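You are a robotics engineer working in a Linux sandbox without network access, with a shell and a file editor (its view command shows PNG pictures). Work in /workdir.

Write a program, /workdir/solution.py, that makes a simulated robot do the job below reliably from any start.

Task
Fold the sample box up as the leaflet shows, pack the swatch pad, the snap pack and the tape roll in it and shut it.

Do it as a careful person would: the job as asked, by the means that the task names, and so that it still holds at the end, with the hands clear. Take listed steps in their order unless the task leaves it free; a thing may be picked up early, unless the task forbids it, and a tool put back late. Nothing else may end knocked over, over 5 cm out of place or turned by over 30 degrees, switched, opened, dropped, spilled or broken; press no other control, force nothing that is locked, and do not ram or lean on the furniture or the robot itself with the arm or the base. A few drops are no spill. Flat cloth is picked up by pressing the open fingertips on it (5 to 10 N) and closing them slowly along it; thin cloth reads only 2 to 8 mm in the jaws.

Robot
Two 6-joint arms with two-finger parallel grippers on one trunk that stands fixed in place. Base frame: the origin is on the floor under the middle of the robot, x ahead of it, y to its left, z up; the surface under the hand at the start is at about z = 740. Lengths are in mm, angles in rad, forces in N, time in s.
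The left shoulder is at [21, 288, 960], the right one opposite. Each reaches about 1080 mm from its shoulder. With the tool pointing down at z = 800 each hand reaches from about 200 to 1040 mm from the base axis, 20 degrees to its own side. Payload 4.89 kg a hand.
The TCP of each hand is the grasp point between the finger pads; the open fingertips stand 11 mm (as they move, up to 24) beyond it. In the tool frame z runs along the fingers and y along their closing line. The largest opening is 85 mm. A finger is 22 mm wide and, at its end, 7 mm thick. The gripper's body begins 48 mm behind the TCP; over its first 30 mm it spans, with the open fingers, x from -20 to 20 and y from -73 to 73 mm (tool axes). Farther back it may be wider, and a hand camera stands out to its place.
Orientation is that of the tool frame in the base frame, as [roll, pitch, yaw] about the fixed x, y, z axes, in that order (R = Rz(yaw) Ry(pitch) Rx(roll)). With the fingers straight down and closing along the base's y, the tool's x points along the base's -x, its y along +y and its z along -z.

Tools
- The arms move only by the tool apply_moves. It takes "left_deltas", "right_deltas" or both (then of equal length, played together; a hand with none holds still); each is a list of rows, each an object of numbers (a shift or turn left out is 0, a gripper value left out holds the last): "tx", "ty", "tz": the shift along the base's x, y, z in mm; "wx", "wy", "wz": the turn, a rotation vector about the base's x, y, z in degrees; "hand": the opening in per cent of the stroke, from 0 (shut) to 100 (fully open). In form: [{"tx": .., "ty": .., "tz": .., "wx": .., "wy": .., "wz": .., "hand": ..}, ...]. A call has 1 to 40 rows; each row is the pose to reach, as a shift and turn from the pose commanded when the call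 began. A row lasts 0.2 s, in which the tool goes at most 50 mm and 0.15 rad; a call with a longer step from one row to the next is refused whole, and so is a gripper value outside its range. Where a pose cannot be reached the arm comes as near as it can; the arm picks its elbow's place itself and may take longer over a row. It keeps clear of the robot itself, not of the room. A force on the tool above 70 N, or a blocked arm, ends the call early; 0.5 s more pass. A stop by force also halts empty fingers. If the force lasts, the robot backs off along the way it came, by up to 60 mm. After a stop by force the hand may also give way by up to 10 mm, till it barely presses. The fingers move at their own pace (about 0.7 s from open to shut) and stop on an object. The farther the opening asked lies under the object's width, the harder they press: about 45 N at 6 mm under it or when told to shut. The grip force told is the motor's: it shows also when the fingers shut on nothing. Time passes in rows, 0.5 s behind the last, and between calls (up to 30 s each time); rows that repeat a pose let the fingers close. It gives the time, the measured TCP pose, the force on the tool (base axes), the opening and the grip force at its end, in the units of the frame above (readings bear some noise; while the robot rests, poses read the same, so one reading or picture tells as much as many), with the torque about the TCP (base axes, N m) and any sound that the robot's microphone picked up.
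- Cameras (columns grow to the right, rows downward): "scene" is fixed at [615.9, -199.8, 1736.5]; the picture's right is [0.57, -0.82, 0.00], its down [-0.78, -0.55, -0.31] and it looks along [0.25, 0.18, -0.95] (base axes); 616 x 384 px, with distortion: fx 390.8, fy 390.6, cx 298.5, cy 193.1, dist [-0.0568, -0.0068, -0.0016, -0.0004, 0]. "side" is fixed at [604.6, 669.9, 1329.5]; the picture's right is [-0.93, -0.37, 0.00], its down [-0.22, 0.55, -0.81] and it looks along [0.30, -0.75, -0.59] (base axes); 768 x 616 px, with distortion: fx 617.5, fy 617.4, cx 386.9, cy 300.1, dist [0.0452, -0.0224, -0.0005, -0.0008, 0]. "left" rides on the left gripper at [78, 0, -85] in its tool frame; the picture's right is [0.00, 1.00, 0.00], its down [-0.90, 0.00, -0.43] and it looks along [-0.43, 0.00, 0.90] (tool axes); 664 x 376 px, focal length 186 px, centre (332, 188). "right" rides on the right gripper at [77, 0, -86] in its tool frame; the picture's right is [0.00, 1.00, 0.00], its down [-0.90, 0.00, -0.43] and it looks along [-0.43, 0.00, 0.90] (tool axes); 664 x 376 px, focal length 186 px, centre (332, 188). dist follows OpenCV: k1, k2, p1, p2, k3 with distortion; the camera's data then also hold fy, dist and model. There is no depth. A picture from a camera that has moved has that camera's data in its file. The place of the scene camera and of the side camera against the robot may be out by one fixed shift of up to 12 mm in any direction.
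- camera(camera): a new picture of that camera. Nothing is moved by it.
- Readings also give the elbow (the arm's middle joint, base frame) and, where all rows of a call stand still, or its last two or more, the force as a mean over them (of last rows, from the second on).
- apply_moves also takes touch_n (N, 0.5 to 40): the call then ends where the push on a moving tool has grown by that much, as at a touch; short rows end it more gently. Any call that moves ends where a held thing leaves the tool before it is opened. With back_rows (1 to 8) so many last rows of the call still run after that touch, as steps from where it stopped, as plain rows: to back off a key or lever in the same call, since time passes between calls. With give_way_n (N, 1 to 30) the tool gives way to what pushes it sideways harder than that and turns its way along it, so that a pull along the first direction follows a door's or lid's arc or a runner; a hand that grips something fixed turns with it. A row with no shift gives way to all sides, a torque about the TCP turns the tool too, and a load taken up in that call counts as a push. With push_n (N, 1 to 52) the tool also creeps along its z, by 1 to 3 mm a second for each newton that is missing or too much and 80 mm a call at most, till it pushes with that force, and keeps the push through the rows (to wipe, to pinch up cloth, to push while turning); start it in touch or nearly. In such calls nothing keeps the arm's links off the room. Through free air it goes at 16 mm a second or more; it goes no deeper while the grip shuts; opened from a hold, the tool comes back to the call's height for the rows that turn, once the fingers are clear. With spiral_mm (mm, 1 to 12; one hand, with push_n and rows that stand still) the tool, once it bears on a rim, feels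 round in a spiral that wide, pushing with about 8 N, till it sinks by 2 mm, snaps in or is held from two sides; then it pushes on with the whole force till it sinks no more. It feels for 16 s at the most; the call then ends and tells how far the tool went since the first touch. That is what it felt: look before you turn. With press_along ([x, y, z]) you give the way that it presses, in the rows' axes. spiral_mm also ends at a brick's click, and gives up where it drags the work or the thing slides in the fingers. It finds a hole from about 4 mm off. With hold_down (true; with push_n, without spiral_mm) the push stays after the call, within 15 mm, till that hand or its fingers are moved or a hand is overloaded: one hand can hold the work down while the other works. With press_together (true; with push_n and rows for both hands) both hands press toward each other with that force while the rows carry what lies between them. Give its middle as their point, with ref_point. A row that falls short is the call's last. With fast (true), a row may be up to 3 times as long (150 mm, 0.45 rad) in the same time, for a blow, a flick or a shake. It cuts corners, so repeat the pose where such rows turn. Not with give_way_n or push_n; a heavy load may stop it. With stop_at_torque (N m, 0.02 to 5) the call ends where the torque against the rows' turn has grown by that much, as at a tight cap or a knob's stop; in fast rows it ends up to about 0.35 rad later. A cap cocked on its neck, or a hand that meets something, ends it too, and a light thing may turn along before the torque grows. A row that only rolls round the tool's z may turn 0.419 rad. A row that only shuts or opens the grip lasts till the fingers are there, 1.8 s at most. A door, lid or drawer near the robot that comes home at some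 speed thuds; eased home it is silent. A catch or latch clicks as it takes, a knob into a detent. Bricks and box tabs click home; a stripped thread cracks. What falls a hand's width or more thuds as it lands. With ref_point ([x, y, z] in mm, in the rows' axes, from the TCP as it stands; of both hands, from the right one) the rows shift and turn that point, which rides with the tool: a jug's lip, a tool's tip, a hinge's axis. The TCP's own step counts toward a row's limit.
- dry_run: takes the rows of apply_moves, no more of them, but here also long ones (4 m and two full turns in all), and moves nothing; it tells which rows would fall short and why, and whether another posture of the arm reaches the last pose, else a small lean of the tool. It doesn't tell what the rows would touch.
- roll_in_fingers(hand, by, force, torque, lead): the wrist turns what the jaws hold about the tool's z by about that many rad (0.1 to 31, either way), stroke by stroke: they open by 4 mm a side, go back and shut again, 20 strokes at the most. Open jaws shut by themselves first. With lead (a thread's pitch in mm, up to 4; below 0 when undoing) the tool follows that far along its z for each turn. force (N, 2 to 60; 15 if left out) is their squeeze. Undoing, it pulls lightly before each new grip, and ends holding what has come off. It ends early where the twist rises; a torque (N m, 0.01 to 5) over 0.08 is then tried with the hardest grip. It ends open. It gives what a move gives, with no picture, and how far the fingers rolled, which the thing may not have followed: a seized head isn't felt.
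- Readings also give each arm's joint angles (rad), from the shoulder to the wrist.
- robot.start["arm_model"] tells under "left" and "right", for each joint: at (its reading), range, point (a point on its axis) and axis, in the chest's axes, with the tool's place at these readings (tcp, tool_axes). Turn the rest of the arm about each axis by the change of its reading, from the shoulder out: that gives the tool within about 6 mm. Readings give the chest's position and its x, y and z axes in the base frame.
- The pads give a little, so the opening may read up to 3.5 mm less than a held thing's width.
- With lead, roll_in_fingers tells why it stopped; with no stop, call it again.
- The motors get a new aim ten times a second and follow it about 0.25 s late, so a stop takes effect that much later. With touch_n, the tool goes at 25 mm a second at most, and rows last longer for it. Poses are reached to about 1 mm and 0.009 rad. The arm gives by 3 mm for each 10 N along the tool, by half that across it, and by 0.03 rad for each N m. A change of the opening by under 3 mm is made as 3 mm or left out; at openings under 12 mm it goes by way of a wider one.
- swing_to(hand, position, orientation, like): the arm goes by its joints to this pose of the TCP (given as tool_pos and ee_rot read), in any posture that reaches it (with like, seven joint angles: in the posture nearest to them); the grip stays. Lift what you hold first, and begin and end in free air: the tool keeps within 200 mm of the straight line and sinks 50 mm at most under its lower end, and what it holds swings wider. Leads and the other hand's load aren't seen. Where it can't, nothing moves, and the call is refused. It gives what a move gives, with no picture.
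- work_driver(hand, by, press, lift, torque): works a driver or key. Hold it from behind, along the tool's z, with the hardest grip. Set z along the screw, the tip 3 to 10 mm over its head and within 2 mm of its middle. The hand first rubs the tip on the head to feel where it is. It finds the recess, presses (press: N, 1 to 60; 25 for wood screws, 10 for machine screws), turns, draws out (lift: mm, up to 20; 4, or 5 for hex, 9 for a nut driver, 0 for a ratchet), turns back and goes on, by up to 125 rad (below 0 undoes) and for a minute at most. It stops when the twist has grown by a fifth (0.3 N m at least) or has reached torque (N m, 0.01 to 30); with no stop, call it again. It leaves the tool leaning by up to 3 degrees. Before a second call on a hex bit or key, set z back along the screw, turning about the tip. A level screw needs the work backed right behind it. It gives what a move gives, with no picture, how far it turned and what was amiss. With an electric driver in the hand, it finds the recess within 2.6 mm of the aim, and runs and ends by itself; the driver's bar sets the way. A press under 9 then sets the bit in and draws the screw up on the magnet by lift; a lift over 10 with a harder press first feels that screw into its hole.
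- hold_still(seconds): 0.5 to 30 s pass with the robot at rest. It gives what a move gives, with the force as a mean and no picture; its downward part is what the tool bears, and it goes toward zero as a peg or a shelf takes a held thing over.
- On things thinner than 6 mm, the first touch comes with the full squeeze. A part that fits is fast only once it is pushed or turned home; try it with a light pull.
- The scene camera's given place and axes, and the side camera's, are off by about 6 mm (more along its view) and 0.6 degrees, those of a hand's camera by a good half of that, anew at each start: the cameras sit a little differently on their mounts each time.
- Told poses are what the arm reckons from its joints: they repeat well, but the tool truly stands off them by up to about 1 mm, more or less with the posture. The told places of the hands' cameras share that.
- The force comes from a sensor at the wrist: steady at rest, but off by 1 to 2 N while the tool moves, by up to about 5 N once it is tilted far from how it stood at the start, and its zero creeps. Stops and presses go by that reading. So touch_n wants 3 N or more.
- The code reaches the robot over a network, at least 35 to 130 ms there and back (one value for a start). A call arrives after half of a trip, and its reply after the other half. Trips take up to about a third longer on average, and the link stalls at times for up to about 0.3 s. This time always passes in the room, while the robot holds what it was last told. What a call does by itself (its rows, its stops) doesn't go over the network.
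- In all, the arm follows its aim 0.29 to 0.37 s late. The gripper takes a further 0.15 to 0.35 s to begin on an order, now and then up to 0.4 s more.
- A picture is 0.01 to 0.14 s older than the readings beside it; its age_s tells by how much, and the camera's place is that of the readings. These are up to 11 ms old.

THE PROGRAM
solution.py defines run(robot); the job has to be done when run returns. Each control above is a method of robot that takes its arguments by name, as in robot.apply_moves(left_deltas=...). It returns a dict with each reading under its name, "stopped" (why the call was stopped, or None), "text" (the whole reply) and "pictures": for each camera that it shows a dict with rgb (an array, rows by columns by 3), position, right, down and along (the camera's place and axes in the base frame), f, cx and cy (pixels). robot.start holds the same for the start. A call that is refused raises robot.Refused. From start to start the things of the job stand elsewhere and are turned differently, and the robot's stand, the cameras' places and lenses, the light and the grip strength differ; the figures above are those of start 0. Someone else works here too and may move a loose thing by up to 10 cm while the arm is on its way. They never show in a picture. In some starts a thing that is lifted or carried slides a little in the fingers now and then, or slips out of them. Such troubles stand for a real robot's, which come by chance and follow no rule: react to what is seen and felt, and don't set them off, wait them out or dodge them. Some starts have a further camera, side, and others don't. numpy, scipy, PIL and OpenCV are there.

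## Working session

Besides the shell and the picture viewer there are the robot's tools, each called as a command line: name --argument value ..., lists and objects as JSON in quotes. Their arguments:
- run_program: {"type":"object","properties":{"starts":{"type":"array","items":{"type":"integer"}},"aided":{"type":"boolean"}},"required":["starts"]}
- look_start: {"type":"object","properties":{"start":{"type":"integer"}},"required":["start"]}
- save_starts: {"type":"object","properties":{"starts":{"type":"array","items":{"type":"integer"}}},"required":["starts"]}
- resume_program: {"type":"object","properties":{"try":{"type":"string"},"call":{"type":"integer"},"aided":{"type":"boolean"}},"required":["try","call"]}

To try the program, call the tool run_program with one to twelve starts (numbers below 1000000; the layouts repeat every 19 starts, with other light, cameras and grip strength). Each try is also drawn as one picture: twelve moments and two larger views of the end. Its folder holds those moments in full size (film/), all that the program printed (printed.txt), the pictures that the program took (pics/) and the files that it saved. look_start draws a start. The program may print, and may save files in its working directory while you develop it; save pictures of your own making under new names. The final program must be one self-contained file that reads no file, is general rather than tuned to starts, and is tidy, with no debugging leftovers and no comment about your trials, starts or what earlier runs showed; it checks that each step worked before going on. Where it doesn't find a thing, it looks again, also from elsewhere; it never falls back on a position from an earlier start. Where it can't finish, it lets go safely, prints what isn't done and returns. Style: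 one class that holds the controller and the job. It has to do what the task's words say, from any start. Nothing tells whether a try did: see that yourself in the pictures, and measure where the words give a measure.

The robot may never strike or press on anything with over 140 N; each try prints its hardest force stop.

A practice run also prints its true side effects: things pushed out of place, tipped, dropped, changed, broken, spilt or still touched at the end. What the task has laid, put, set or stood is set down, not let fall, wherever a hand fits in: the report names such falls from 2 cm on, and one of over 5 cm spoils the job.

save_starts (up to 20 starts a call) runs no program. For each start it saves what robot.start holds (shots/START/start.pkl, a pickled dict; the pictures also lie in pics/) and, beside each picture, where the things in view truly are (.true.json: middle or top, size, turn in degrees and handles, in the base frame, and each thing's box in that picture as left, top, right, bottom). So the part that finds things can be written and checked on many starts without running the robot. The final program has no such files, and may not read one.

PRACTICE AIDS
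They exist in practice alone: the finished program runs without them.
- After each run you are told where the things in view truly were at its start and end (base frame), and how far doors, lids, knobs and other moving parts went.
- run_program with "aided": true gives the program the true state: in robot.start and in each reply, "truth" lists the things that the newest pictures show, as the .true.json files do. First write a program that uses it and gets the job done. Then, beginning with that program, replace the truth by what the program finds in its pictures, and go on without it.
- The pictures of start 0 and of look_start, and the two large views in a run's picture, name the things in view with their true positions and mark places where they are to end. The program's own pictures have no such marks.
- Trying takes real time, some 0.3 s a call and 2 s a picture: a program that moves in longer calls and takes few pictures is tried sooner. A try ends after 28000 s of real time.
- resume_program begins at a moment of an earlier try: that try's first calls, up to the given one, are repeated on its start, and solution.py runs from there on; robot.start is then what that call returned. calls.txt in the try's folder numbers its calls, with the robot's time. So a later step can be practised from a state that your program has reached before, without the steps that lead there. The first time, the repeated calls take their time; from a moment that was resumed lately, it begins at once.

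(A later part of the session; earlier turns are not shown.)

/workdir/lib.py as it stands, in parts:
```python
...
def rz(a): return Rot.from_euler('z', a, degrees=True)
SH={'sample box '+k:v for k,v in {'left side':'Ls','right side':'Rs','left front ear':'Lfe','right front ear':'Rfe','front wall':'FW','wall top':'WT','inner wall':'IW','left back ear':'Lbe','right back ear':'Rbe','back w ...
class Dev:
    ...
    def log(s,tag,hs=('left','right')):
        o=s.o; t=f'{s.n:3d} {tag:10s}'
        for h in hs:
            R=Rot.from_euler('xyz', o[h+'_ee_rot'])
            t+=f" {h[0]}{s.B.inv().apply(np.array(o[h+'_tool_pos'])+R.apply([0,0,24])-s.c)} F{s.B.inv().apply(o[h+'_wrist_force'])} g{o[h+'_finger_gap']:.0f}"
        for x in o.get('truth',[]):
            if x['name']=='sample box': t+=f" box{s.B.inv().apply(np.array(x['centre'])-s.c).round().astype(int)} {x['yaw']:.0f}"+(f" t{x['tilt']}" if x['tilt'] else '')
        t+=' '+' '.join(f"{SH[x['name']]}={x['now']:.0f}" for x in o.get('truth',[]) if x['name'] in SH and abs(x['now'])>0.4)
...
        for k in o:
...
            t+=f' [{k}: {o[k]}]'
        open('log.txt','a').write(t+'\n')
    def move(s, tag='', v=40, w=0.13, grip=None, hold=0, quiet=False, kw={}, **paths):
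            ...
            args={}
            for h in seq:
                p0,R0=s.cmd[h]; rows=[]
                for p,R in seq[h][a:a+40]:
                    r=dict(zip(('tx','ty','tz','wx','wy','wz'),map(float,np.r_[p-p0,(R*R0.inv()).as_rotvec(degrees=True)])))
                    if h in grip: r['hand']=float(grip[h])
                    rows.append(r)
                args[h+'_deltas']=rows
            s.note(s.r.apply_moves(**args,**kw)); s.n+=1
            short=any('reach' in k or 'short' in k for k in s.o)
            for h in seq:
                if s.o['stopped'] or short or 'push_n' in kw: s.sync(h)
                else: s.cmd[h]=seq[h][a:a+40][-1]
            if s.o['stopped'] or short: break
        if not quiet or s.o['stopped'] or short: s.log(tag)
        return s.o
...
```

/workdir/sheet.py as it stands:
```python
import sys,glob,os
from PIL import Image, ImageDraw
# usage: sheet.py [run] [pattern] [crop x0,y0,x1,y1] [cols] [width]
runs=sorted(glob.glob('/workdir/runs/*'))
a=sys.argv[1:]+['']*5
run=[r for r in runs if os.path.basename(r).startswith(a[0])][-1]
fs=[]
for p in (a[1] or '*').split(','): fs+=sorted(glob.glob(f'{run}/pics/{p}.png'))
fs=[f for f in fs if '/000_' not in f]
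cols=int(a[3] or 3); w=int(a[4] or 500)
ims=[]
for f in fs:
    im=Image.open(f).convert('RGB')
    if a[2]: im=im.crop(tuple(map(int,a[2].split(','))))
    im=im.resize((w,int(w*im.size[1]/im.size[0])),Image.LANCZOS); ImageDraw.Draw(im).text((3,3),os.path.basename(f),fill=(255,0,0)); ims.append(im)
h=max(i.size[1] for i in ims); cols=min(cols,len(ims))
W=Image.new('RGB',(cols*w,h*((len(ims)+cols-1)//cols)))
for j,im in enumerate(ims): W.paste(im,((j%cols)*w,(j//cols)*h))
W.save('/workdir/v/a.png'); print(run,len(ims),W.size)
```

View /workdir/v/a.png

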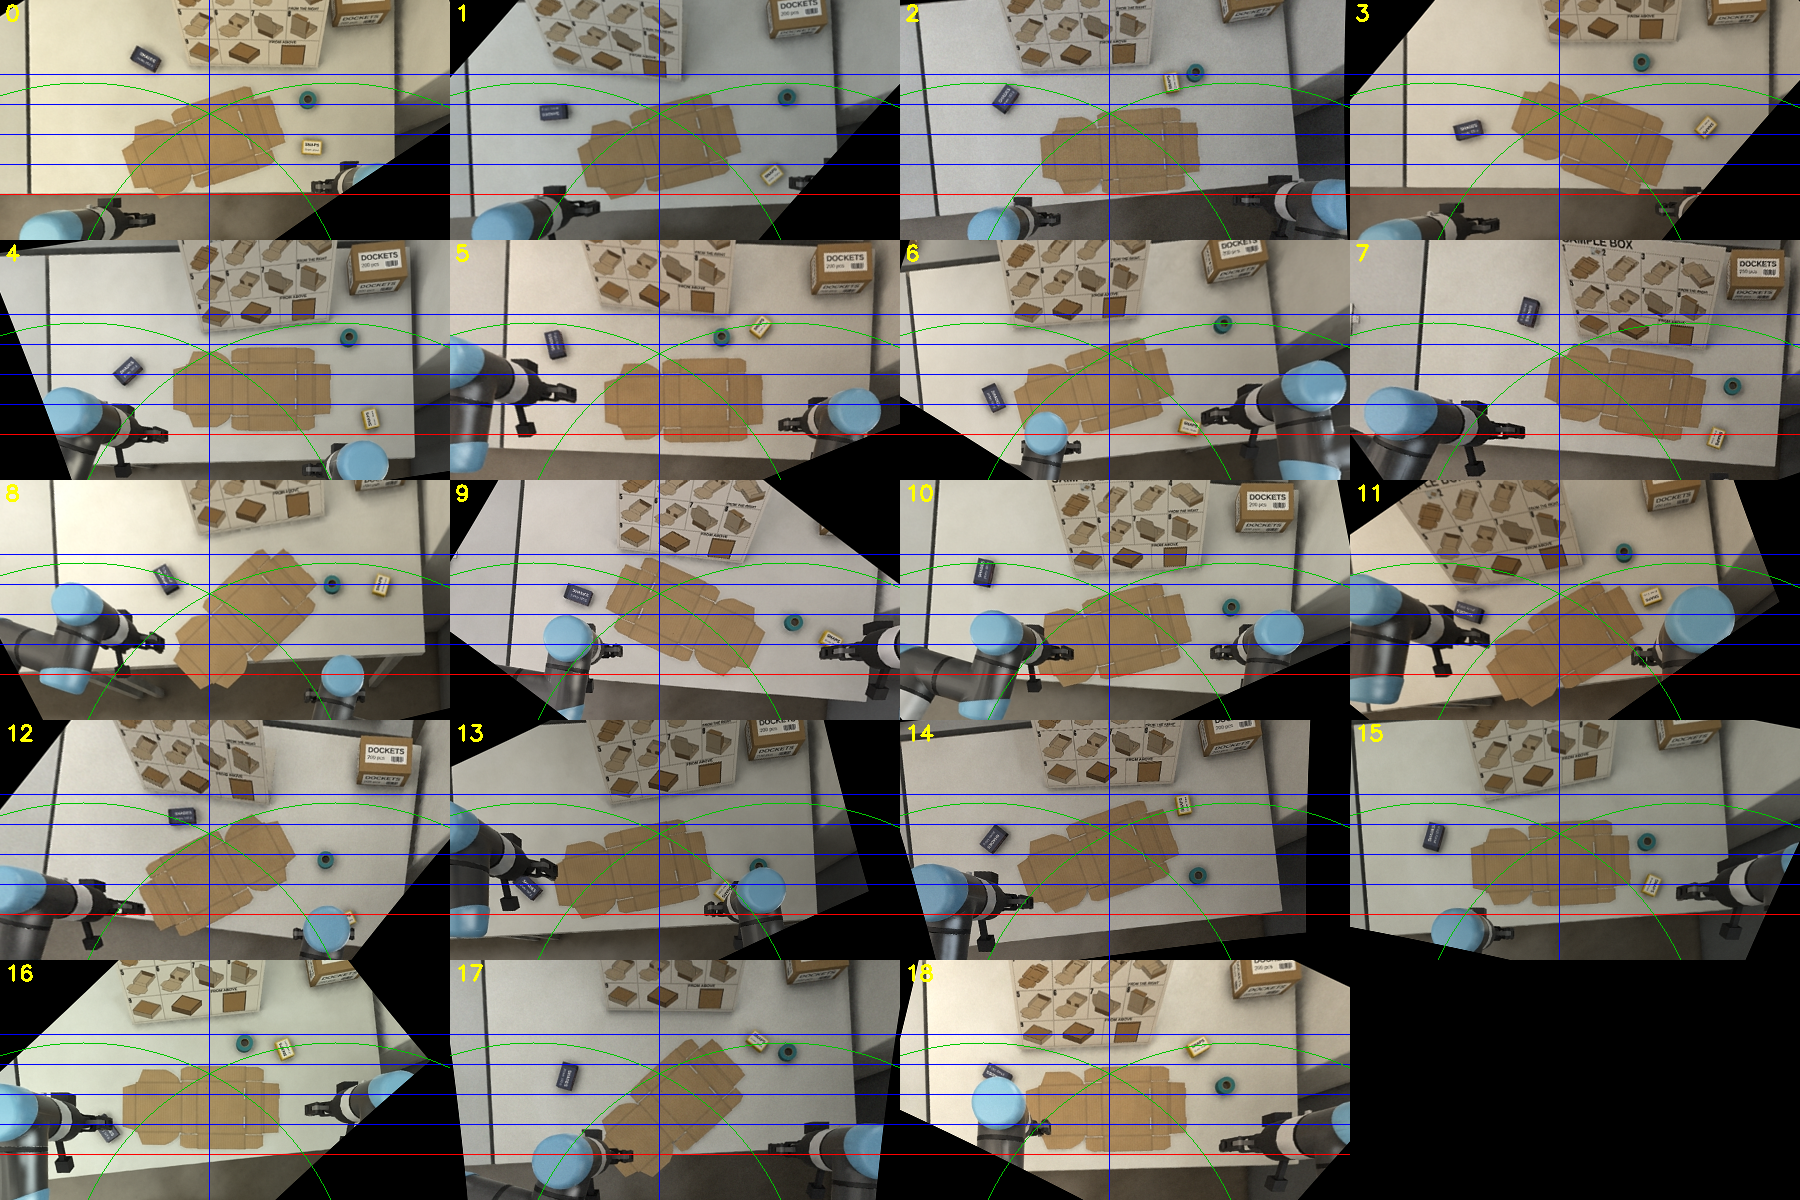

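```bash
cd /workdir
cat > core.py <<'EOF'
import numpy as np
from scipy.spatial.transform import Rotation as Rot

X, Y, Z = np.eye(3)
HANDS = ('left', 'right')


def sin(a):
    return np.sin(np.radians(a))


def cos(a):
    return np.cos(np.radians(a))


def vec(*a):
    return np.array(a, float)


def unit(v):
    return v / np.linalg.norm(v)


def tip_length(gap):
    """How far the fingertips stand beyond the TCP at this opening."""
    return np.sqrt(57.0 ** 2 - (gap / 2 - 5.9) ** 2) - 32.7


class Job:
    def __init__(self, robot):
        self.robot = robot
        self.now = robot.start
        self.aim = {h: self.measured(h) for h in HANDS}
        self.table = 740.0

    def call(self, name, **args):
        self.now = getattr(self.robot, name)(**args)
        return self.now

    def measured(self, hand):
        return (np.array(self.now[hand + '_tool_pos'], float), Rot.from_euler('xyz', self.now[hand + '_ee_rot']))

    def set_box(self, x, y, yaw):
        across, along = vec(cos(yaw), sin(yaw), 0), vec(-sin(yaw), cos(yaw), 0)
        self.origin = vec(x, y, self.table)
        self.axes = np.column_stack([across * np.sign(across[0]), along, Z])
        self.back, self.front = HANDS if along[1] > 0 else HANDS[::-1]

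    def pose(self, tip, camera, lean=0.0, toward=X, gap=0.0):
        """TCP pose for a fingertip centre in the box frame; the wrist leans toward a level direction."""
        turn = Rot.from_rotvec(np.cross(Z, toward) * np.radians(lean))
        z, x = self.axes @ turn.apply(-Z), self.axes @ turn.apply(camera)
        return (self.origin + self.axes @ tip - z * tip_length(gap), Rot.from_matrix(np.column_stack([x, np.cross(z, x), z])))

    def shifted(self, hand, shift):
        return (self.aim[hand][0] + self.axes @ shift, self.aim[hand][1])

    def force(self, hand):
        return self.axes.T @ self.now[hand + '_wrist_force']

    def tip(self, hand):
        p, r = self.measured(hand)
        return self.axes.T @ (p + r.apply(Z) * tip_length(min(self.now[hand + '_finger_gap'], 85)) - self.origin)

    def play(self, paths, step=45.0, turn=0.14, gaps=None, rest=0, **options):
        gaps = gaps or {}
        paths = {h: p if isinstance(p, list) else [p] for h, p in paths.items()}
        for h in gaps:
            paths.setdefault(h, [self.aim[h]])
        count = max(map(len, paths.values()))
        rows = {h: [self.aim[h]] for h in paths}
        for i in range(count):
            legs = {}
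            for h, path in paths.items():
                (p0, r0), (p1, r1) = rows[h][-1], path[min(i, len(path) - 1)][:2]
                legs[h] = (p0, r0, p1 - p0, (r1 * r0.inv()).as_rotvec())
            n = max(1, *(int(np.ceil(max(np.linalg.norm(d) / step, np.linalg.norm(w) / turn) - 1e-6)) for _, _, d, w in legs.values()))
            for h, (p0, r0, d, w) in legs.items():
                rows[h] += [(p0 + d * k / n, Rot.from_rotvec(w * k / n) * r0) for k in range(1, n + 1)]
        rows = {h: r[1:] + r[-1:] * rest for h, r in rows.items()}
        for first in range(0, len(next(iter(rows.values()))), 40):
            args = {}
            for h in rows:
                p0, r0 = self.aim[h]
                args[h + '_deltas'] = [dict(zip(('tx', 'ty', 'tz', 'wx', 'wy', 'wz'), map(float, np.r_[p - p0, (r * r0.inv()).as_rotvec(degrees=True)])),
                                            **({'hand': float(np.clip(gaps[h] / 0.85, 0, 100))} if h in gaps else {})) for p, r in rows[h][first:first + 40]]
            self.call('apply_moves', **args, **options)
            short = any('reach' in k or 'short' in k for k in self.now)
            for h in rows:
                self.aim[h] = self.measured(h) if short or self.now['stopped'] or 'push_n' in options else rows[h][first:first + 40][-1]
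            if short or self.now['stopped']:
                return False
        return True

    def own(self, hand):
        return Y if hand == self.back else -Y

    def lift_off(self, hand, height):
        self.play({hand: self.shifted(hand, Z * height)})
        self.aim[hand] = self.measured(hand)

    def hold(self, hand, x, y, force=35, z=3.0, lean=30):
        side = self.own(hand)
        def at(h):
            return self.pose(vec(x, y, z + h) + 11 * (cos(lean) * -side + sin(lean) * Z), -side, lean, side)
        self.play({hand: [at(80), at(6)]}, gaps={hand: 0})
        self.play({hand: at(-8)}, step=2, touch_n=5)
        self.play({hand: [self.aim[hand]] * 4}, push_n=force, hold_down=True, press_along=[0, 0, -1])

    def fold(self, hand, crease, out, length, upto, camera, final=30.0):
        def at(r, h):
            return self.pose(crease + out * (r + 7) + Z * h, camera)
        def arc(r, angle, drop=0):
            return at(r * cos(angle), r * sin(angle) - drop)
        self.play({hand: [at(length + 6, 80), at(length + 6, 6)]}, gaps={hand: 0})
        self.play({hand: at(length + 6, -8)}, step=1.5, touch_n=4)
        r = length - 5.5
        self.play({hand: at(r, -0.5)}, step=3, rest=1)
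        self.play({hand: [arc(r, a) for a in np.linspace(0, 70, 10)[1:]]}, step=10)
        self.play({hand: [at(length + 8, r * sin(70)), at(length + 8, 8)]}, step=20)
        path = [at(length * cos(a), min(length * sin(a) - 12, final)) for a in (35, 45, 55, 65, 75, 90)]
        path += [at(final * cos(a) + 1.5 * sin(a), 1.5 + final * sin(a) - 1.5 * cos(a)) for a in np.linspace(90, upto, 8)[1:]]
        self.play({hand: path}, step=10, rest=1)
EOF
cat > dev.py <<'EOF'
import numpy as np, pickle
from core import *
np.set_printoptions(precision=1, suppress=True, linewidth=200)
SH={'sample box '+k:v for k,v in {'left side':'Ls','right side':'Rs','left front ear':'Lfe','right front ear':'Rfe','front wall':'FW','wall top':'WT','inner wall':'IW','left back ear':'Lbe','right back ear':'Rbe','back wall':'BW','lid':'Lid','left lid wing':'Lw','right lid wing':'Rw','lid flap':'Flap'}.items()}
PIV={'Ls':(-86.5,0),'Rs':(86.5,0),'FW':(0,-81.5),'BW':(0,81.5)}
def say(*a): open('log.txt','a').write(' '.join(map(str,a))+'\n')
class Dev(Job):
    def __init__(s, robot):
        super().__init__(robot); s.n=0; s.last={}; s.ang={}; s.quiet=False
    def truth(s): return {SH.get(t['name'],t['name']):t for t in s.now.get('truth',[])}
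    def true_pose(s):
        T=s.truth(); b=T['sample box']; A=[(0,0)]; B=[b['centre'][:2]]
        pv=dict(PIV)
        if 'BW' in T and abs(T['BW']['now'])<2:
            pv['Lid']=(0,132.6)
            if 'Lid' in T and abs(T['Lid']['now'])<2: pv.update(Flap=(0,285.7),Lw=(-82,209.3),Rw=(82,209.3))
        if 'FW' in T and abs(T['FW']['now'])<2: pv['WT']=(0,-132.6)
        for k,v in pv.items():
            if k in T: A.append(v); B.append(T[k]['pivot'][:2])
        A=np.array(A)@[1,1j]; B=np.array(B)@[1,1j]
        q=np.sum((B-B.mean())*np.conj(A-A.mean()))+3000*np.exp(1j*np.radians(b['yaw'])); q/=abs(q); o=B.mean()-q*A.mean()
        return o.real,o.imag,np.degrees(np.angle(q))
    def frame(s): s.set_box(*s.true_pose())
    def call(s,name,**args):
        super().call(name,**args); s.n+=1; o=s.now
        t=f'{s.n:3d} '+(name[:4]+args.get('camera','') if name!='apply_moves' else '')
        if hasattr(s,'axes'):
            for h in HANDS:
                if h+'_deltas' in args or np.linalg.norm(o.get(h+'_wrist_force',0))>4:
                    t+=f" {h[0] if h+'_deltas' not in args else h[0].upper()}{s.tip(h).round().astype(int)}F{s.force(h).round().astype(int)}"+(f"g{o[h+'_finger_gap']:.0f}" if o[h+'_finger_gap']>1 else '')
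            T=s.truth()
            if 'sample box' in T:
                x,y,a=s.true_pose(); e=s.axes.T@(vec(x,y,s.table)-s.origin); da=(a-np.degrees(np.arctan2(-s.axes[0,1],s.axes[1,1]))+180)%360-180
                if max(abs(e[0]),abs(e[1]),abs(da)*2)>1.5: t+=f' box({e[0]:.0f},{e[1]:.0f},{da:.1f})'
                if T['sample box']['tilt']: t+=f" tilt{T['sample box']['tilt']}"
            for k,x in T.items():
                if 'now' in x:
                    s.ang[k]=x['now']
                    if abs(x['now']-s.last.get(k,0))>1.5: t+=f" {k}={x['now']:.0f}"; s.last[k]=x['now']
        if o['stopped']: t+=' STOP '+('touch' if 'as much as was asked' in o['stopped'] else o['stopped'])
        for k in o:
            if k.startswith(('left_','right_','chest','text','stopped','time_s','truth','pictures','taken')) or 'allow a turn' in k: continue
            t+=f' [{k}: {o[k]}]'
        if not s.quiet or '[' in t.split('F[')[-1] or ' STOP s' in t: say(' '.join(t.split()).replace('[ ','['))
        return o
    def pic(s,c): return s.call('camera',camera=c)['pictures'][c]
    def angles(s): say('ANG',' '.join(f'{k}={v:.0f}' for k,v in s.ang.items() if abs(v)>1))
EOF
cat > solution.py <<'EOF'
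import sys; sys.path.insert(0,'/workdir')
from dev import *
def run(robot):
    d=Dev(robot); d.frame(); F,B=d.front,d.back
    d.play({B:d.pose(vec(-130,260,150),Y)})
    d.hold(F,45,224)
    d.fold(B,vec(-82,224,0),-X,40,150,Y,final=26)
    for a in (150,160,170,178,186):
        d.play({B:d.pose(vec(-82-7+26*cos(180-a),224,1.5+26*sin(a)-1.5*cos(a)),Y)},step=6,rest=1)
        if a==186: d.pic('side')
        d.play({B:[d.pose(vec(-75,224,20),Y),d.pose(vec(-105,224,27),Y)]},step=10,rest=1)
        d.play({B:d.pose(vec(-75,224,20),Y)},step=10)
    d.play({B:[d.pose(vec(-105,224,27),Y),d.pose(vec(-105,224,100),Y)]})
    d.pic(B); d.angles()
EOF
```

```text
(no output)
```

run_program --starts '[18,5,16]' --aided true

```text
start 18: the program ran to its end; ended at 54 s after 28 calls; force stops 0; side effects: trim box lid is still touched; picture: runs/009_start18/film.png
truly, at the start (base frame, mm): sample box middle [738.0, -57.0, 741.0], turned 1.0 degrees; swatch pad middle [846.0, 361.0, 749.0], turned 60.0 degrees; sample box inside top [738.0, -56.0, 743.0], turned 1.0 degrees; snap pack middle [933.0, -284.0, 749.0], turned -60.0 degrees; tape roll middle [806.0, -370.0, 750.0], turned 26.0 degrees; sample box left lid wing middle [633.0, 154.0, 741.0], turned to 0.0 degrees (shut 90.0, open 0.0); sample box lid flap middle [734.0, 249.0, 741.0], turned to 0.0 degrees (shut 90.0, open 0.0); sample box lid middle [735.0, 152.0, 741.0], turned to 0.0 degrees (shut 90.0, open 0.0); sample box left front ear middle [627.0, -166.0, 741.0], turned to -0.0 degrees (shut 90.0, open 0.0); sample box left back ear middle [624.0, 48.0, 741.0], turned to 0.0 degrees (shut 90.0, open 0.0); sample box inner wall middle [740.0, -222.0, 741.0], turned to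 -0.0 degrees (shut 90.0, open 0.0); sample box wall top middle [739.0, -193.0, 741.0], turned to -0.0 degrees (shut 90.0, open 0.0); sample box front wall middle [739.0, -165.0, 741.0], turned to -0.0 degrees (shut 90.0, open 0.0); sample box right lid wing middle [837.0, 157.0, 741.0], turned to 0.0 degrees (shut 90.0, open 0.0); sample box back wall middle [736.0, 50.0, 741.0], turned to -0.0 degrees (shut 90.0, open 0.0); sample box left side middle [626.0, -59.0, 741.0], turned to 0.0 degrees (shut 90.0, open 0.0)
truly, at the end (base frame, mm): sample box middle [742.0, -57.0, 742.0], turned 1.0 degrees; swatch pad middle [846.0, 361.0, 749.0], turned 60.0 degrees; sample box inside top [742.0, -55.0, 743.0], turned 1.0 degrees; snap pack middle [933.0, -284.0, 749.0], turned -60.0 degrees; tape roll middle [806.0, -370.0, 750.0], turned 26.0 degrees; sample box lid middle [739.0, 152.0, 741.0], turned to 0.0 degrees (shut 90.0, open 0.0); sample box right lid wing middle [841.0, 157.0, 742.0], turned to 0.1 degrees (shut 90.0, open 0.0); sample box lid flap middle [737.0, 250.0, 741.0], turned to 0.1 degrees (shut 90.0, open 0.0); sample box left lid wing middle [659.0, 154.0, 761.0], turned to 96.4 degrees (shut 90.0, open 0.0); sample box back wall middle [741.0, 50.0, 741.0], turned to -0.0 degrees (shut 90.0, open 0.0); sample box right back ear middle [853.0, 52.0, 742.0], turned to -0.0 degrees (shut 90.0, open 0.0); sample box left back ear middle [629.0, 48.0, 742.0], turned to -0.0 degrees (shut 90.0, open 0.0); sample box right side middle [855.0, -55.0, 742.0], turned to 0.0 degrees (shut 90.0, open 0.0); sample box left side middle [630.0, -59.0, 742.0], turned to -0.0 degrees (shut 90.0, open 0.0); leaflet middle [1035.0, 80.0, 873.0], turned -88.0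 degrees; sample box front wall middle [744.0, -164.0, 742.0], turned to 0.0 degrees (shut 90.0, open 0.0)
truly, parts that move: sample box left lid wing turns from 90 (shut) to 0 (open) degrees: 0 at the start, 0 to 172 on the way, 96.4 at the end; sample box lid flap turns from 90 (shut) to 0 (open) degrees: 0 at the start, 0 to 0.1 on the way, 0.1 at the end; sample box lid turns from 90 (shut) to 0 (open) degrees: 0 at the start, 0 to 0 on the way, 0 at the end; sample box left front ear turns from 90 (shut) to 0 (open) degrees: -0 at the start, -0 to -0 on the way, -0 at the end; sample box left back ear turns from 90 (shut) to 0 (open) degrees: 0 at the start, 0 to 0 on the way, -0 at the end; sample box inner wall turns from 90 (shut) to 0 (open) degrees: -0 at the start, -0 to -0 on the way, -0 at the end; sample box wall top turns from 90 (shut) to 0 (open) degrees: -0 at the start, -0 to -0 on the way, -0 at the end; sample box front wall turns from 90 (shut) to 0 (open) degrees: -0 at the start, -0 to -0 on the way, 0 at the end

start 5: the program ran to its end; ended at 52 s after 28 calls; force stops 0; side effects: trim box lid is still touched; picture: runs/009_start5/film.png
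truly, at the start (base frame, mm): sample box middle [711.0, -153.0, 741.0], turned 1.0 degrees; swatch pad middle [892.0, 331.0, 749.0], turned 13.0 degrees; sample box inside top [710.0, -151.0, 743.0], turned 1.0 degrees; snap pack middle [946.0, -335.0, 749.0], turned -39.0 degrees; tape roll middle [912.0, -209.0, 750.0], turned 45.0 degrees; sample box inner wall middle [713.0, -317.0, 741.0], turned to -0.0 degrees (shut 90.0, open 0.0); sample box left front ear middle [600.0, -262.0, 741.0], turned to -0.0 degrees (shut 90.0, open 0.0); sample box wall top middle [712.0, -289.0, 741.0], turned to -0.0 degrees (shut 90.0, open 0.0); sample box front wall middle [712.0, -260.0, 741.0], turned to -0.0 degrees (shut 90.0, open 0.0); sample box lid flap middle [706.0, 154.0, 741.0], turned to 0.0 degrees (shut 90.0, open 0.0); sample box lid middle [707.0, 57.0, 741.0], turned to 0.0 degrees (shut 90.0, open 0.0); sample box left lid wing middle [606.0, 58.0, 741.0], turned to 0.0 degrees (shut 90.0, open 0.0); sample box left side middle [598.0, -154.0, 741.0], turned to 0.0 degrees (shut 90.0, open 0.0); sample box right front ear middle [824.0, -258.0, 741.0], turned to -0.0 degrees (shut 90.0, open 0.0); sample box right lid wing middle [809.0, 61.0, 741.0], turned to 0.0 degrees (shut 90.0, open 0.0); sample box back wall middle [709.0, -45.0, 741.0], turned to -0.0 degrees (shut 90.0, open 0.0)
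truly, at the end (base frame, mm): sample box middle [714.0, -152.0, 742.0], turned 1.0 degrees; swatch pad middle [892.0, 331.0, 749.0], turned 13.0 degrees; snap pack middle [946.0, -335.0, 749.0], turned -39.0 degrees; tape roll middle [912.0, -209.0, 750.0], turned 45.0 degrees; sample box lid middle [711.0, 57.0, 741.0], turned to 0.0 degrees (shut 90.0, open 0.0); sample box right lid wing middle [813.0, 62.0, 742.0], turned to 0.1 degrees (shut 90.0, open 0.0); sample box lid flap middle [710.0, 154.0, 741.0], turned to 0.1 degrees (shut 90.0, open 0.0); sample box left lid wing middle [631.0, 59.0, 761.0], turned to 95.8 degrees (shut 90.0, open 0.0); sample box back wall middle [713.0, -45.0, 741.0], turned to -0.0 degrees (shut 90.0, open 0.0); sample box right back ear middle [825.0, -44.0, 742.0], turned to -0.0 degrees (shut 90.0, open 0.0); sample box left back ear middle [601.0, -47.0, 742.0], turned to -0.0 degrees (shut 90.0, open 0.0); sample box right side middle [827.0, -151.0, 742.0], turned to 0.0 degrees (shut 90.0, open 0.0); sample box left side middle [602.0, -154.0, 742.0], turned to -0.0 degrees (shut 90.0, open 0.0); sample box front wall middle [716.0, -259.0, 742.0], turned to 0.0 degrees (shut 90.0, open 0.0); sample box right front ear middle [828.0, -258.0, 742.0], turned to 0.0 degrees (shut 90.0, open 0.0); leaflet middle [1097.0, -31.0, 873.0], turned -96.0 degrees
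truly, parts that move: sample box inner wall turns from 90 (shut) to 0 (open) degrees: -0 at the start, -0 to -0 on the way, -0 at the end; sample box left front ear turns from 90 (shut) to 0 (open) degrees: -0 at the start, -0 to -0 on the way, 0 at the end; sample box wall top turns from 90 (shut) to 0 (open) degrees: -0 at the start, -0 to -0 on the way, -0 at the end; sample box front wall turns from 90 (shut) to 0 (open) degrees: -0 at the start, -0 to -0 on the way, 0 at the end; sample box lid flap turns from 90 (shut) to 0 (open) degrees: 0 at the start, 0 to 0.1 on the way, 0.1 at the end; sample box lid turns from 90 (shut) to 0 (open) degrees: 0 at the start, 0 to 0 on the way, 0 at the end; sample box left lid wing turns from 90 (shut) to 0 (open) degrees: 0 at the start, 0 to 172 on the way, 95.8 at the end; sample box left side turns from 90 (shut) to 0 (open) degrees: 0 at the start, 0 to 0 on the way, -0 at the end

start 16: the program ran to its end; ended at 54 s after 28 calls; force stops 0; side effects: trim box lid is still touched; picture: runs/009_start16/film.png
truly, at the start (base frame, mm): sample box middle [748.0, -36.0, 741.0], turned -1.0 degrees; swatch pad middle [681.0, 345.0, 749.0], turned -145.0 degrees; sample box inside top [748.0, -35.0, 743.0], turned -1.0 degrees; snap pack middle [937.0, -242.0, 749.0], turned 22.0 degrees; tape roll middle [957.0, -111.0, 750.0], turned 77.0 degrees; sample box inner wall middle [746.0, -201.0, 741.0], turned to -0.0 degrees (shut 90.0, open 0.0); sample box wall top middle [746.0, -172.0, 741.0], turned to -0.0 degrees (shut 90.0, open 0.0); sample box front wall middle [747.0, -144.0, 741.0], turned to -0.0 degrees (shut 90.0, open 0.0); sample box left front ear middle [635.0, -142.0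, 741.0], turned to -0.0 degrees (shut 90.0, open 0.0); sample box right front ear middle [859.0, -145.0, 741.0], turned to -0.0 degrees (shut 90.0, open 0.0); sample box lid flap middle [752.0, 270.0, 741.0], turned to 0.0 degrees (shut 90.0, open 0.0); sample box left lid wing middle [649.0, 177.0, 741.0], turned to 0.0 degrees (shut 90.0, open 0.0); sample box left side middle [636.0, -35.0, 741.0], turned to 0.0 degrees (shut 90.0, open 0.0); sample box lid middle [751.0, 173.0, 741.0], turned to 0.0 degrees (shut 90.0, open 0.0); sample box right side middle [860.0, -38.0, 741.0], turned to 0.0 degrees (shut 90.0, open 0.0); sample box right lid wing middle [852.0, 175.0, 741.0], turned to 0.0 degrees (shut 90.0, open 0.0)
truly, at the end (base frame, mm): sample box middle [753.0, -36.0, 742.0], turned 0.0 degrees; swatch pad middle [681.0, 345.0, 749.0], turned -145.0 degrees; sample box inside top [753.0, -34.0, 743.0], turned 0.0 degrees; snap pack middle [937.0, -242.0, 749.0], turned 22.0 degrees; tape roll middle [957.0, -111.0, 750.0], turned 77.0 degrees; sample box lid middle [754.0, 173.0, 741.0], turned to 0.0 degrees (shut 90.0, open 0.0); sample box right lid wing middle [856.0, 176.0, 742.0], turned to 0.1 degrees (shut 90.0, open 0.0); sample box lid flap middle [755.0, 271.0, 741.0], turned to 0.1 degrees (shut 90.0, open 0.0); sample box left lid wing middle [675.0, 177.0, 761.0], turned to 96.4 degrees (shut 90.0, open 0.0); sample box back wall middle [754.0, 71.0, 741.0], turned to -0.0 degrees (shut 90.0, open 0.0); sample box right back ear middle [866.0, 70.0, 742.0], turned to -0.0 degrees (shut 90.0, open 0.0); sample box left back ear middle [642.0, 72.0, 742.0], turned to -0.0 degrees (shut 90.0, open 0.0); sample box right side middle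 [865.0, -37.0, 742.0], turned to 0.0 degrees (shut 90.0, open 0.0); sample box left side middle [640.0, -35.0, 742.0], turned to -0.0 degrees (shut 90.0, open 0.0); sample box front wall middle [752.0, -143.0, 742.0], turned to 0.0 degrees (shut 90.0, open 0.0); sample box right front ear middle [864.0, -144.0, 742.0], turned to 0.0 degrees (shut 90.0, open 0.0)
truly, parts that move: sample box inner wall turns from 90 (shut) to 0 (open) degrees: -0 at the start, -0 to -0 on the way, -0 at the end; sample box wall top turns from 90 (shut) to 0 (open) degrees: -0 at the start, -0 to -0 on the way, -0 at the end; sample box front wall turns from 90 (shut) to 0 (open) degrees: -0 at the start, -0 to -0 on the way, 0 at the end; sample box left front ear turns from 90 (shut) to 0 (open) degrees: -0 at the start, -0 to -0 on the way, -0 at the end; sample box right front ear turns from 90 (shut) to 0 (open) degrees: -0 at the start, -0 to -0 on the way, 0 at the end; sample box lid flap turns from 90 (shut) to 0 (open) degrees: 0 at the start, 0 to 0.1 on the way, 0.1 at the end; sample box left lid wing turns from 90 (shut) to 0 (open) degrees: 0 at the start, 0 to 172 on the way, 96.4 at the end; sample box left side turns from 90 (shut) to 0 (open) degrees: 0 at the start, 0 to 0 on the way, -0 at the end
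```

```bash
cd /workdir; ./L 009; ./L 010 | tail -19; ./L 011 | tail -19
```

```text
/workdir/runs/009_start5
1 L[-131 260 163]F[-1 -1 0]g85
2 R[45 234 15]F[0 -1 0]
3 R[45 234 8]F[-1 0 1] STOP touch
4 R[45 233 8]F[-11 -4 34]
5 L[-136 224 7]F[0 1 1] r[45 233 8]F[-11 -4 35]
6 L[-135 224 0]F[-1 -1 2] r[45 233 8]F[-11 -4 35] STOP touch
7 L[-127 224 0]F[-12 -1 4] r[47 234 8]F[-4 -3 34] box(2,0,-0.2)
8 L[-104 224 37]F[-13 2 14] r[48 234 8]F[-1 -2 34] box(3,0,-0.2) Lw=61
9 L[-137 224 8]F[-2 -1 1] r[48 234 8]F[-2 -2 34] box(3,0,-0.2) Lw=28
10 L[-67 224 18]F[-3 -1 5] r[49 234 8]F[-1 -1 36] box(4,0,0.0) Lw=137
11 L[-67 224 17]F[-4 -2 4] r[49 234 8]F[-1 -1 36] box(4,0,0.0)
12 L[-105 224 27]F[-1 0 0] r[49 234 8]F[-2 -1 36] box(4,0,0.0) Lw=74
13 L[-76 224 20]F[-4 0 0] r[49 234 8]F[-1 -1 36] box(4,0,0.0) Lw=120
14 L[-65 224 12]F[-6 0 3] r[49 234 8]F[-1 -2 36] box(4,0,0.0) Lw=150
15 L[-104 224 27]F[-1 0 0] r[49 234 8]F[-1 -1 36] box(4,0,0.0) Lw=79
16 L[-76 224 20]F[-4 -2 1] r[49 234 8]F[-2 -1 37] box(4,0,0.0) Lw=121
17 L[-64 224 8]F[-6 -1 5] r[49 234 8]F[-1 -1 36] box(4,0,0.0) Lw=161
18 L[-104 224 27]F[0 0 0] r[49 234 8]F[-2 -1 36] box(4,0,0.0) Lw=85
19 L[-76 224 20]F[-4 -1 0] r[49 234 8]F[-1 -1 36] box(4,0,0.0) Lw=121
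20 L[-64 224 5]F[-5 -1 5] r[49 234 8]F[-1 -1 36] box(4,0,0.0) Lw=171
21 L[-105 225 27]F[-1 0 0] r[49 234 8]F[-1 -2 36] box(4,0,0.0) Lw=91
22 L[-75 225 20]F[-3 1 1] r[49 234 8]F[-1 -1 36] box(4,0,0.0) Lw=122
23 L[-64 224 5]F[-9 0 12] r[49 234 8]F[0 -1 36] box(4,0,0.0) Lw=172
24 cameside box(4,0,0.0)
25 L[-105 224 27]F[0 0 0] r[49 234 8]F[-1 -2 36] box(4,0,0.0) Lw=96
26 L[-75 224 20]F[-3 -1 1] r[49 234 8]F[-1 -1 36] box(4,0,0.0) Lw=121
27 L[-105 225 100]F[-1 0 0] r[49 234 8]F[-1 -2 36] box(4,0,0.0) Lw=96
28 cameleft box(4,0,0.0)
ANG Lw=96

ls: cannot access '/workdir/runs/010*': No such file or directory
cat: /log.txt: No such file or directory
tail: cannot open '/printed.txt' for reading: No such file or directory
ls: cannot access '/workdir/runs/011*': No such file or directory
cat: /log.txt: No such file or directory
tail: cannot open '/printed.txt' for reading: No such file or directory
```

```bash
cd /workdir
cat > L <<'EOF'
#!/bin/bash
r=$(ls -dt /workdir/runs/*${1}* | head -1); echo $r; cat $r/log.txt; tail -5 $r/printed.txt | cut -c1-200
EOF
sed -i "s#runs=sorted(glob.glob('/workdir/runs/\*'))#runs=sorted(glob.glob('/workdir/runs/*'),key=os.path.getmtime)#; s#os.path.basename(r).startswith(a\[0\])#a[0] in os.path.basename(r)#" sheet.py
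cat >> core.py <<'EOF'
        self.play({hand: [at(-5, 35), at(length, 40), at(length, 90)]}, step=20)

    def fold_ear(self, hand, sx, sy, side_angle, upto):
        """sx, sy: the corner's signs in the box frame."""
        up = vec(sx * cos(side_angle), 0, sin(side_angle))
        inward = vec(-sx * sin(side_angle), 0, cos(side_angle))
        crease = vec(sx * 86.5, sy * 78.2, 1.5)
        camera = self.own(hand)
        def at(a, back=0.0, lift=0.0):
            face = -inward * cos(a) + Y * sy * sin(a)
            p = crease + up * 30 + 36 * (Y * sy * cos(a) + inward * sin(a)) + face * (1.5 + back)
            p = p + vec(7 * np.clip(face[0] * 3, -1, 1), 11 * np.clip(face[1] * 3, -1, 1), 0)
            return self.pose(vec(p[0], p[1], 28 + lift), camera)
        self.play({hand: [at(0, 15, 60), at(0, 15)]}, gaps={hand: 0})
        self.play({hand: [at(a) for a in np.linspace(0, upto, 14)]}, step=15, rest=1)
        self.play({hand: [at(a) for a in np.linspace(upto, 75, 7)] + [at(75, 3, 60)]}, step=20)
EOF
cat > solution.py <<'EOF'
import sys; sys.path.insert(0,'/workdir')
from dev import *
def run(robot):
    d=Dev(robot); d.frame(); F,B=d.front,d.back
    d.play({F:d.pose(vec(-140,-100,150),-Y)})
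    for sx in (-1,1):
        d.hold(B,-sx*50,0)
        d.fold(F,vec(sx*86.5,0,0),X*sx,50,146,-Y,final=32)
        d.lift_off(B,70); d.frame()
    d.pic('side')
    d.play({F:d.pose(vec(130,-120,100),-Y)})
    d.hold(B,0,55,force=25)
    for sx in (1,-1):
        d.fold_ear(F,sx,-1,70,160)
        d.pic(B)
    d.pic('side'); d.angles()
EOF
```

```text
(no output)
```

run_program --starts '[5]' --aided true

```text
start 5: the program ran to its end; ended at 73 s after 37 calls; force stops 8, the hardest at 124 N; side effects: trim box is still touched; picture: runs/010_start5/film.png
truly, at the start (base frame, mm): sample box middle [711.0, -153.0, 741.0], turned 1.0 degrees; swatch pad middle [892.0, 331.0, 749.0], turned 13.0 degrees; sample box inside top [710.0, -151.0, 743.0], turned 1.0 degrees; snap pack middle [946.0, -335.0, 749.0], turned -39.0 degrees; tape roll middle [912.0, -209.0, 750.0], turned 45.0 degrees; sample box inner wall middle [713.0, -317.0, 741.0], turned to -0.0 degrees (shut 90.0, open 0.0); sample box left front ear middle [600.0, -262.0, 741.0], turned to -0.0 degrees (shut 90.0, open 0.0); sample box wall top middle [712.0, -289.0, 741.0], turned to -0.0 degrees (shut 90.0, open 0.0); sample box front wall middle [712.0, -260.0, 741.0], turned to -0.0 degrees (shut 90.0, open 0.0); sample box lid flap middle [706.0, 154.0, 741.0], turned to 0.0 degrees (shut 90.0, open 0.0); sample box lid middle [707.0, 57.0, 741.0], turned to 0.0 degrees (shut 90.0, open 0.0); sample box left lid wing middle [606.0, 58.0, 741.0], turned to 0.0 degrees (shut 90.0, open 0.0); sample box left side middle [598.0, -154.0, 741.0], turned to 0.0 degrees (shut 90.0, open 0.0); sample box right front ear middle [824.0, -258.0, 741.0], turned to -0.0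 degrees (shut 90.0, open 0.0); sample box right lid wing middle [809.0, 61.0, 741.0], turned to 0.0 degrees (shut 90.0, open 0.0); sample box back wall middle [709.0, -45.0, 741.0], turned to -0.0 degrees (shut 90.0, open 0.0)
truly, at the end (base frame, mm): sample box middle [796.0, -155.0, 741.0], turned 6.0 degrees; swatch pad middle [892.0, 331.0, 749.0], turned 13.0 degrees; sample box inside top [796.0, -153.0, 743.0], turned 6.0 degrees; snap pack middle [946.0, -335.0, 749.0], turned -39.0 degrees; tape roll middle [967.0, -203.0, 750.0], turned 50.0 degrees; sample box back wall middle [784.0, -48.0, 741.0], turned to 0.0 degrees (shut 90.0, open 0.0); sample box left front ear middle [714.0, -272.0, 766.0], turned to 1.4 degrees (shut 90.0, open 0.0); sample box left side middle [701.0, -165.0, 766.0], turned to 69.5 degrees (shut 90.0, open 0.0); sample box left back ear middle [689.0, -59.0, 765.0], turned to -1.1 degrees (shut 90.0, open 0.0); sample box right side middle [907.0, -142.0, 742.0], turned to 0.3 degrees (shut 90.0, open 0.0); sample box right back ear middle [895.0, -36.0, 742.0], turned to 0.6 degrees (shut 90.0, open 0.0); sample box front wall middle [808.0, -261.0, 742.0], turned to 0.0 degrees (shut 90.0, open 0.0); sample box lid middle [773.0, 53.0, 741.0], turned to -0.0 degrees (shut 90.0, open 0.0); sample box wall top middle [811.0, -290.0, 742.0], turned to 0.0 degrees (shut 90.0, open 0.0); sample box inner wall middle [814.0, -318.0, 742.0], turned to 0.0 degrees (shut 90.0, open 0.0); sample box right lid wing middle [873.0, 68.0, 742.0], turned to 0.0 degrees (shut 90.0, open 0.0)
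truly, parts that move: sample box inner wall turns from 90 (shut) to 0 (open) degrees: -0 at the start, -0 to -0 on the way, 0 at the end; sample box left front ear turns from 90 (shut) to 0 (open) degrees: -0 at the start, -2.7 to 1.4 on the way, 1.4 at the end; sample box wall top turns from 90 (shut) to 0 (open) degrees: -0 at the start, -0 to -0 on the way, 0 at the end; sample box front wall turns from 90 (shut) to 0 (open) degrees: -0 at the start, -0 to 0.1 on the way, 0 at the end; sample box lid flap turns from 90 (shut) to 0 (open) degrees: 0 at the start, 0 to 0 on the way, 0 at the end; sample box lid turns from 90 (shut) to 0 (open) degrees: 0 at the start, -0.1 to 0 on the way, -0 at the end; sample box left lid wing turns from 90 (shut) to 0 (open) degrees: 0 at the start, 0 to 0 on the way, 0 at the end; sample box left side turns from 90 (shut) to 0 (open) degrees: 0 at the start, 0 to 136 on the way, 69.5 at the end
```

```bash
cd /workdir; ./L; python3 sheet.py '' '*side,*left' '' 2 700
```

```text
/workdir/runs/010_start5
1 R[-140 -100 163]F[0 0 0]g85
2 L[50 -9 15]F[-1 1 1]
3 L[50 -9 8]F[-1 1 1] STOP touch
4 L[50 -9 8]F[-11 5 33]
5 l[50 -9 8]F[-11 5 35] R[-149 0 6]F[0 0 0]
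6 l[50 -9 8]F[-11 5 35] R[-150 0 0]F[-1 -1 2] STOP touch
7 l[52 -9 8]F[-7 5 34] R[-141 -1 0]F[-10 0 4] box(2,-0,-0.1)
8 l[53 -9 8]F[-2 4 34] R[-111 -1 45]F[-9 -3 10] box(3,-1,-0.2) Ls=65
9 l[53 -9 8]F[-3 4 35] R[-151 0 8]F[0 0 0] box(3,-1,-0.2) Ls=30
10 l[53 -10 8]F[-2 3 35] R[-68 0 23]F[-5 1 5] box(3,-1,-0.2) Ls=136 Lbe=-3 Lfe=-3
11 l[53 -10 8]F[-2 4 34] R[-143 -1 90]F[0 0 0] box(3,-1,-0.2) Ls=70 Lfe=-1 Lbe=-1
12 L[50 -9 57]F[-1 1 0] box(2,-0,-0.2)
13 L[-50 -9 14]F[-1 0 1]
14 L[-49 -9 8]F[-1 1 2] STOP touch
15 L[-49 -9 8]F[-9 6 34]
16 l[-4 -15 12]F[-2 2 -3] R[-37 1 88]F[0 -2 -4] box(22,-2,1.2) STOP stopped in row 4 (left hand): the force on the tool passed its limit at 110 N (the readings are from after the stop) (hand on the other arm); the commanded pose is now the measured one [stops so far: 1, the hardest at 110 N]
17 R[-50 3 89]F[-1 0 0] box(22,-2,1.2) STOP touch [stops so far: 1, the hardest at 110 N]
18 l[6 -14 10]F[-3 1 4] R[-1 6 78]F[2 2 1] box(25,-5,1.4) STOP stopped in row 26 (right hand): the force on the tool passed its limit at 75 N (the readings are from after the stop) (hand on the other arm); the commanded pose is now the measured one [stops so far: 2, the hardest at 110 N]
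19 l[41 -15 10]F[28 0 -17] R[41 4 70]F[-25 0 29] box(54,-7,2.0) STOP stopped in row 7 (right hand): the force on the tool passed its limit at 102 N (the readings are from after the stop) (hand on the other arm); the commanded pose is now the measured one [stops so far: 3, the hardest at 110 N]
20 R[49 10 72]F[-5 -1 3] box(60,-5,2.1) STOP stopped in row 4 (right hand): the force on the tool passed its limit at 90 N (the readings are from after the stop) (hand on the other arm); the commanded pose is now the measured one [stops so far: 4, the hardest at 110 N]
21 R[63 12 69]F[-5 -2 6] box(70,-4,2.0) STOP stopped in row 5 (right hand): the force on the tool passed its limit at 89 N (the readings are from after the stop) (hand on the other arm); the commanded pose is now the measured one [stops so far: 5, the hardest at 110 N]
22 l[61 -5 10]F[-7 9 20] R[71 14 67]F[-1 1 6] box(73,-4,2.0) STOP stopped in row 4 (right hand): the force on the tool passed its limit at 86 N (the readings are from after the stop) (hand on the other arm); the commanded pose is now the measured one [stops so far: 6, the hardest at 110 N]
23 L[61 -3 42]F[21 0 -64] r[73 17 94]F[-22 1 64] box(75,-5,2.0) [stops so far: 6, the hardest at 110 N]
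24 cameside
25 l[-28 7 53]F[3 7 0] R[-2 21 103]F[-7 -7 7] STOP stopped in row 2 (left hand): the force on the tool passed its limit at 124 N (the readings are from after the stop) (hand on the other arm); the commanded pose is now the measured one [stops so far: 7, the hardest at 124 N]
26 L[0 44 46]F[-1 1 0] STOP stopped in row 5 (left hand): the force on the tool passed its limit at 71 N (the readings are from after the stop) (hand on the other arm); the commanded pose is now the measured one [stops so far: 8, the hardest at 124 N]
27 L[3 42 44]F[3 0 -1] r[-23 30 102]F[-4 1 1] STOP touch [stops so far: 8, the hardest at 124 N]
28 L[3 42 20]F[-1 1 1] [stops so far: 8, the hardest at 124 N]
29 l[4 42 8]F[-2 2 6] R[98 -104 27]F[0 0 0] [stops so far: 8, the hardest at 124 N]
30 l[4 42 8]F[-1 1 5] R[55 -47 27]F[0 0 0] [stops so far: 8, the hardest at 124 N]
31 l[4 42 8]F[-1 1 5] R[49 -94 87]F[0 0 0] [stops so far: 8, the hardest at 124 N]
32 cameleft
33 l[4 42 8]F[-2 1 6] R[-140 -105 27]F[0 0 1] [stops so far: 8, the hardest at 124 N]
34 l[4 43 8]F[0 3 5] R[-98 -46 27]F[0 0 1] box(5,4,0.6) Ls=86 Lfe=1 [stops so far: 8, the hardest at 124 N]
35 l[4 42 8]F[0 1 5] R[-92 -94 87]F[0 0 0] box(8,1,3.7) Ls=70 [stops so far: 8, the hardest at 124 N]
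36 cameleft box(8,1,3.7)
37 cameside box(8,1,3.7)
ANG Lfe=1 Ls=70 Lbe=-1
/workdir/runs/010_start5 4 (1400, 1122)
```

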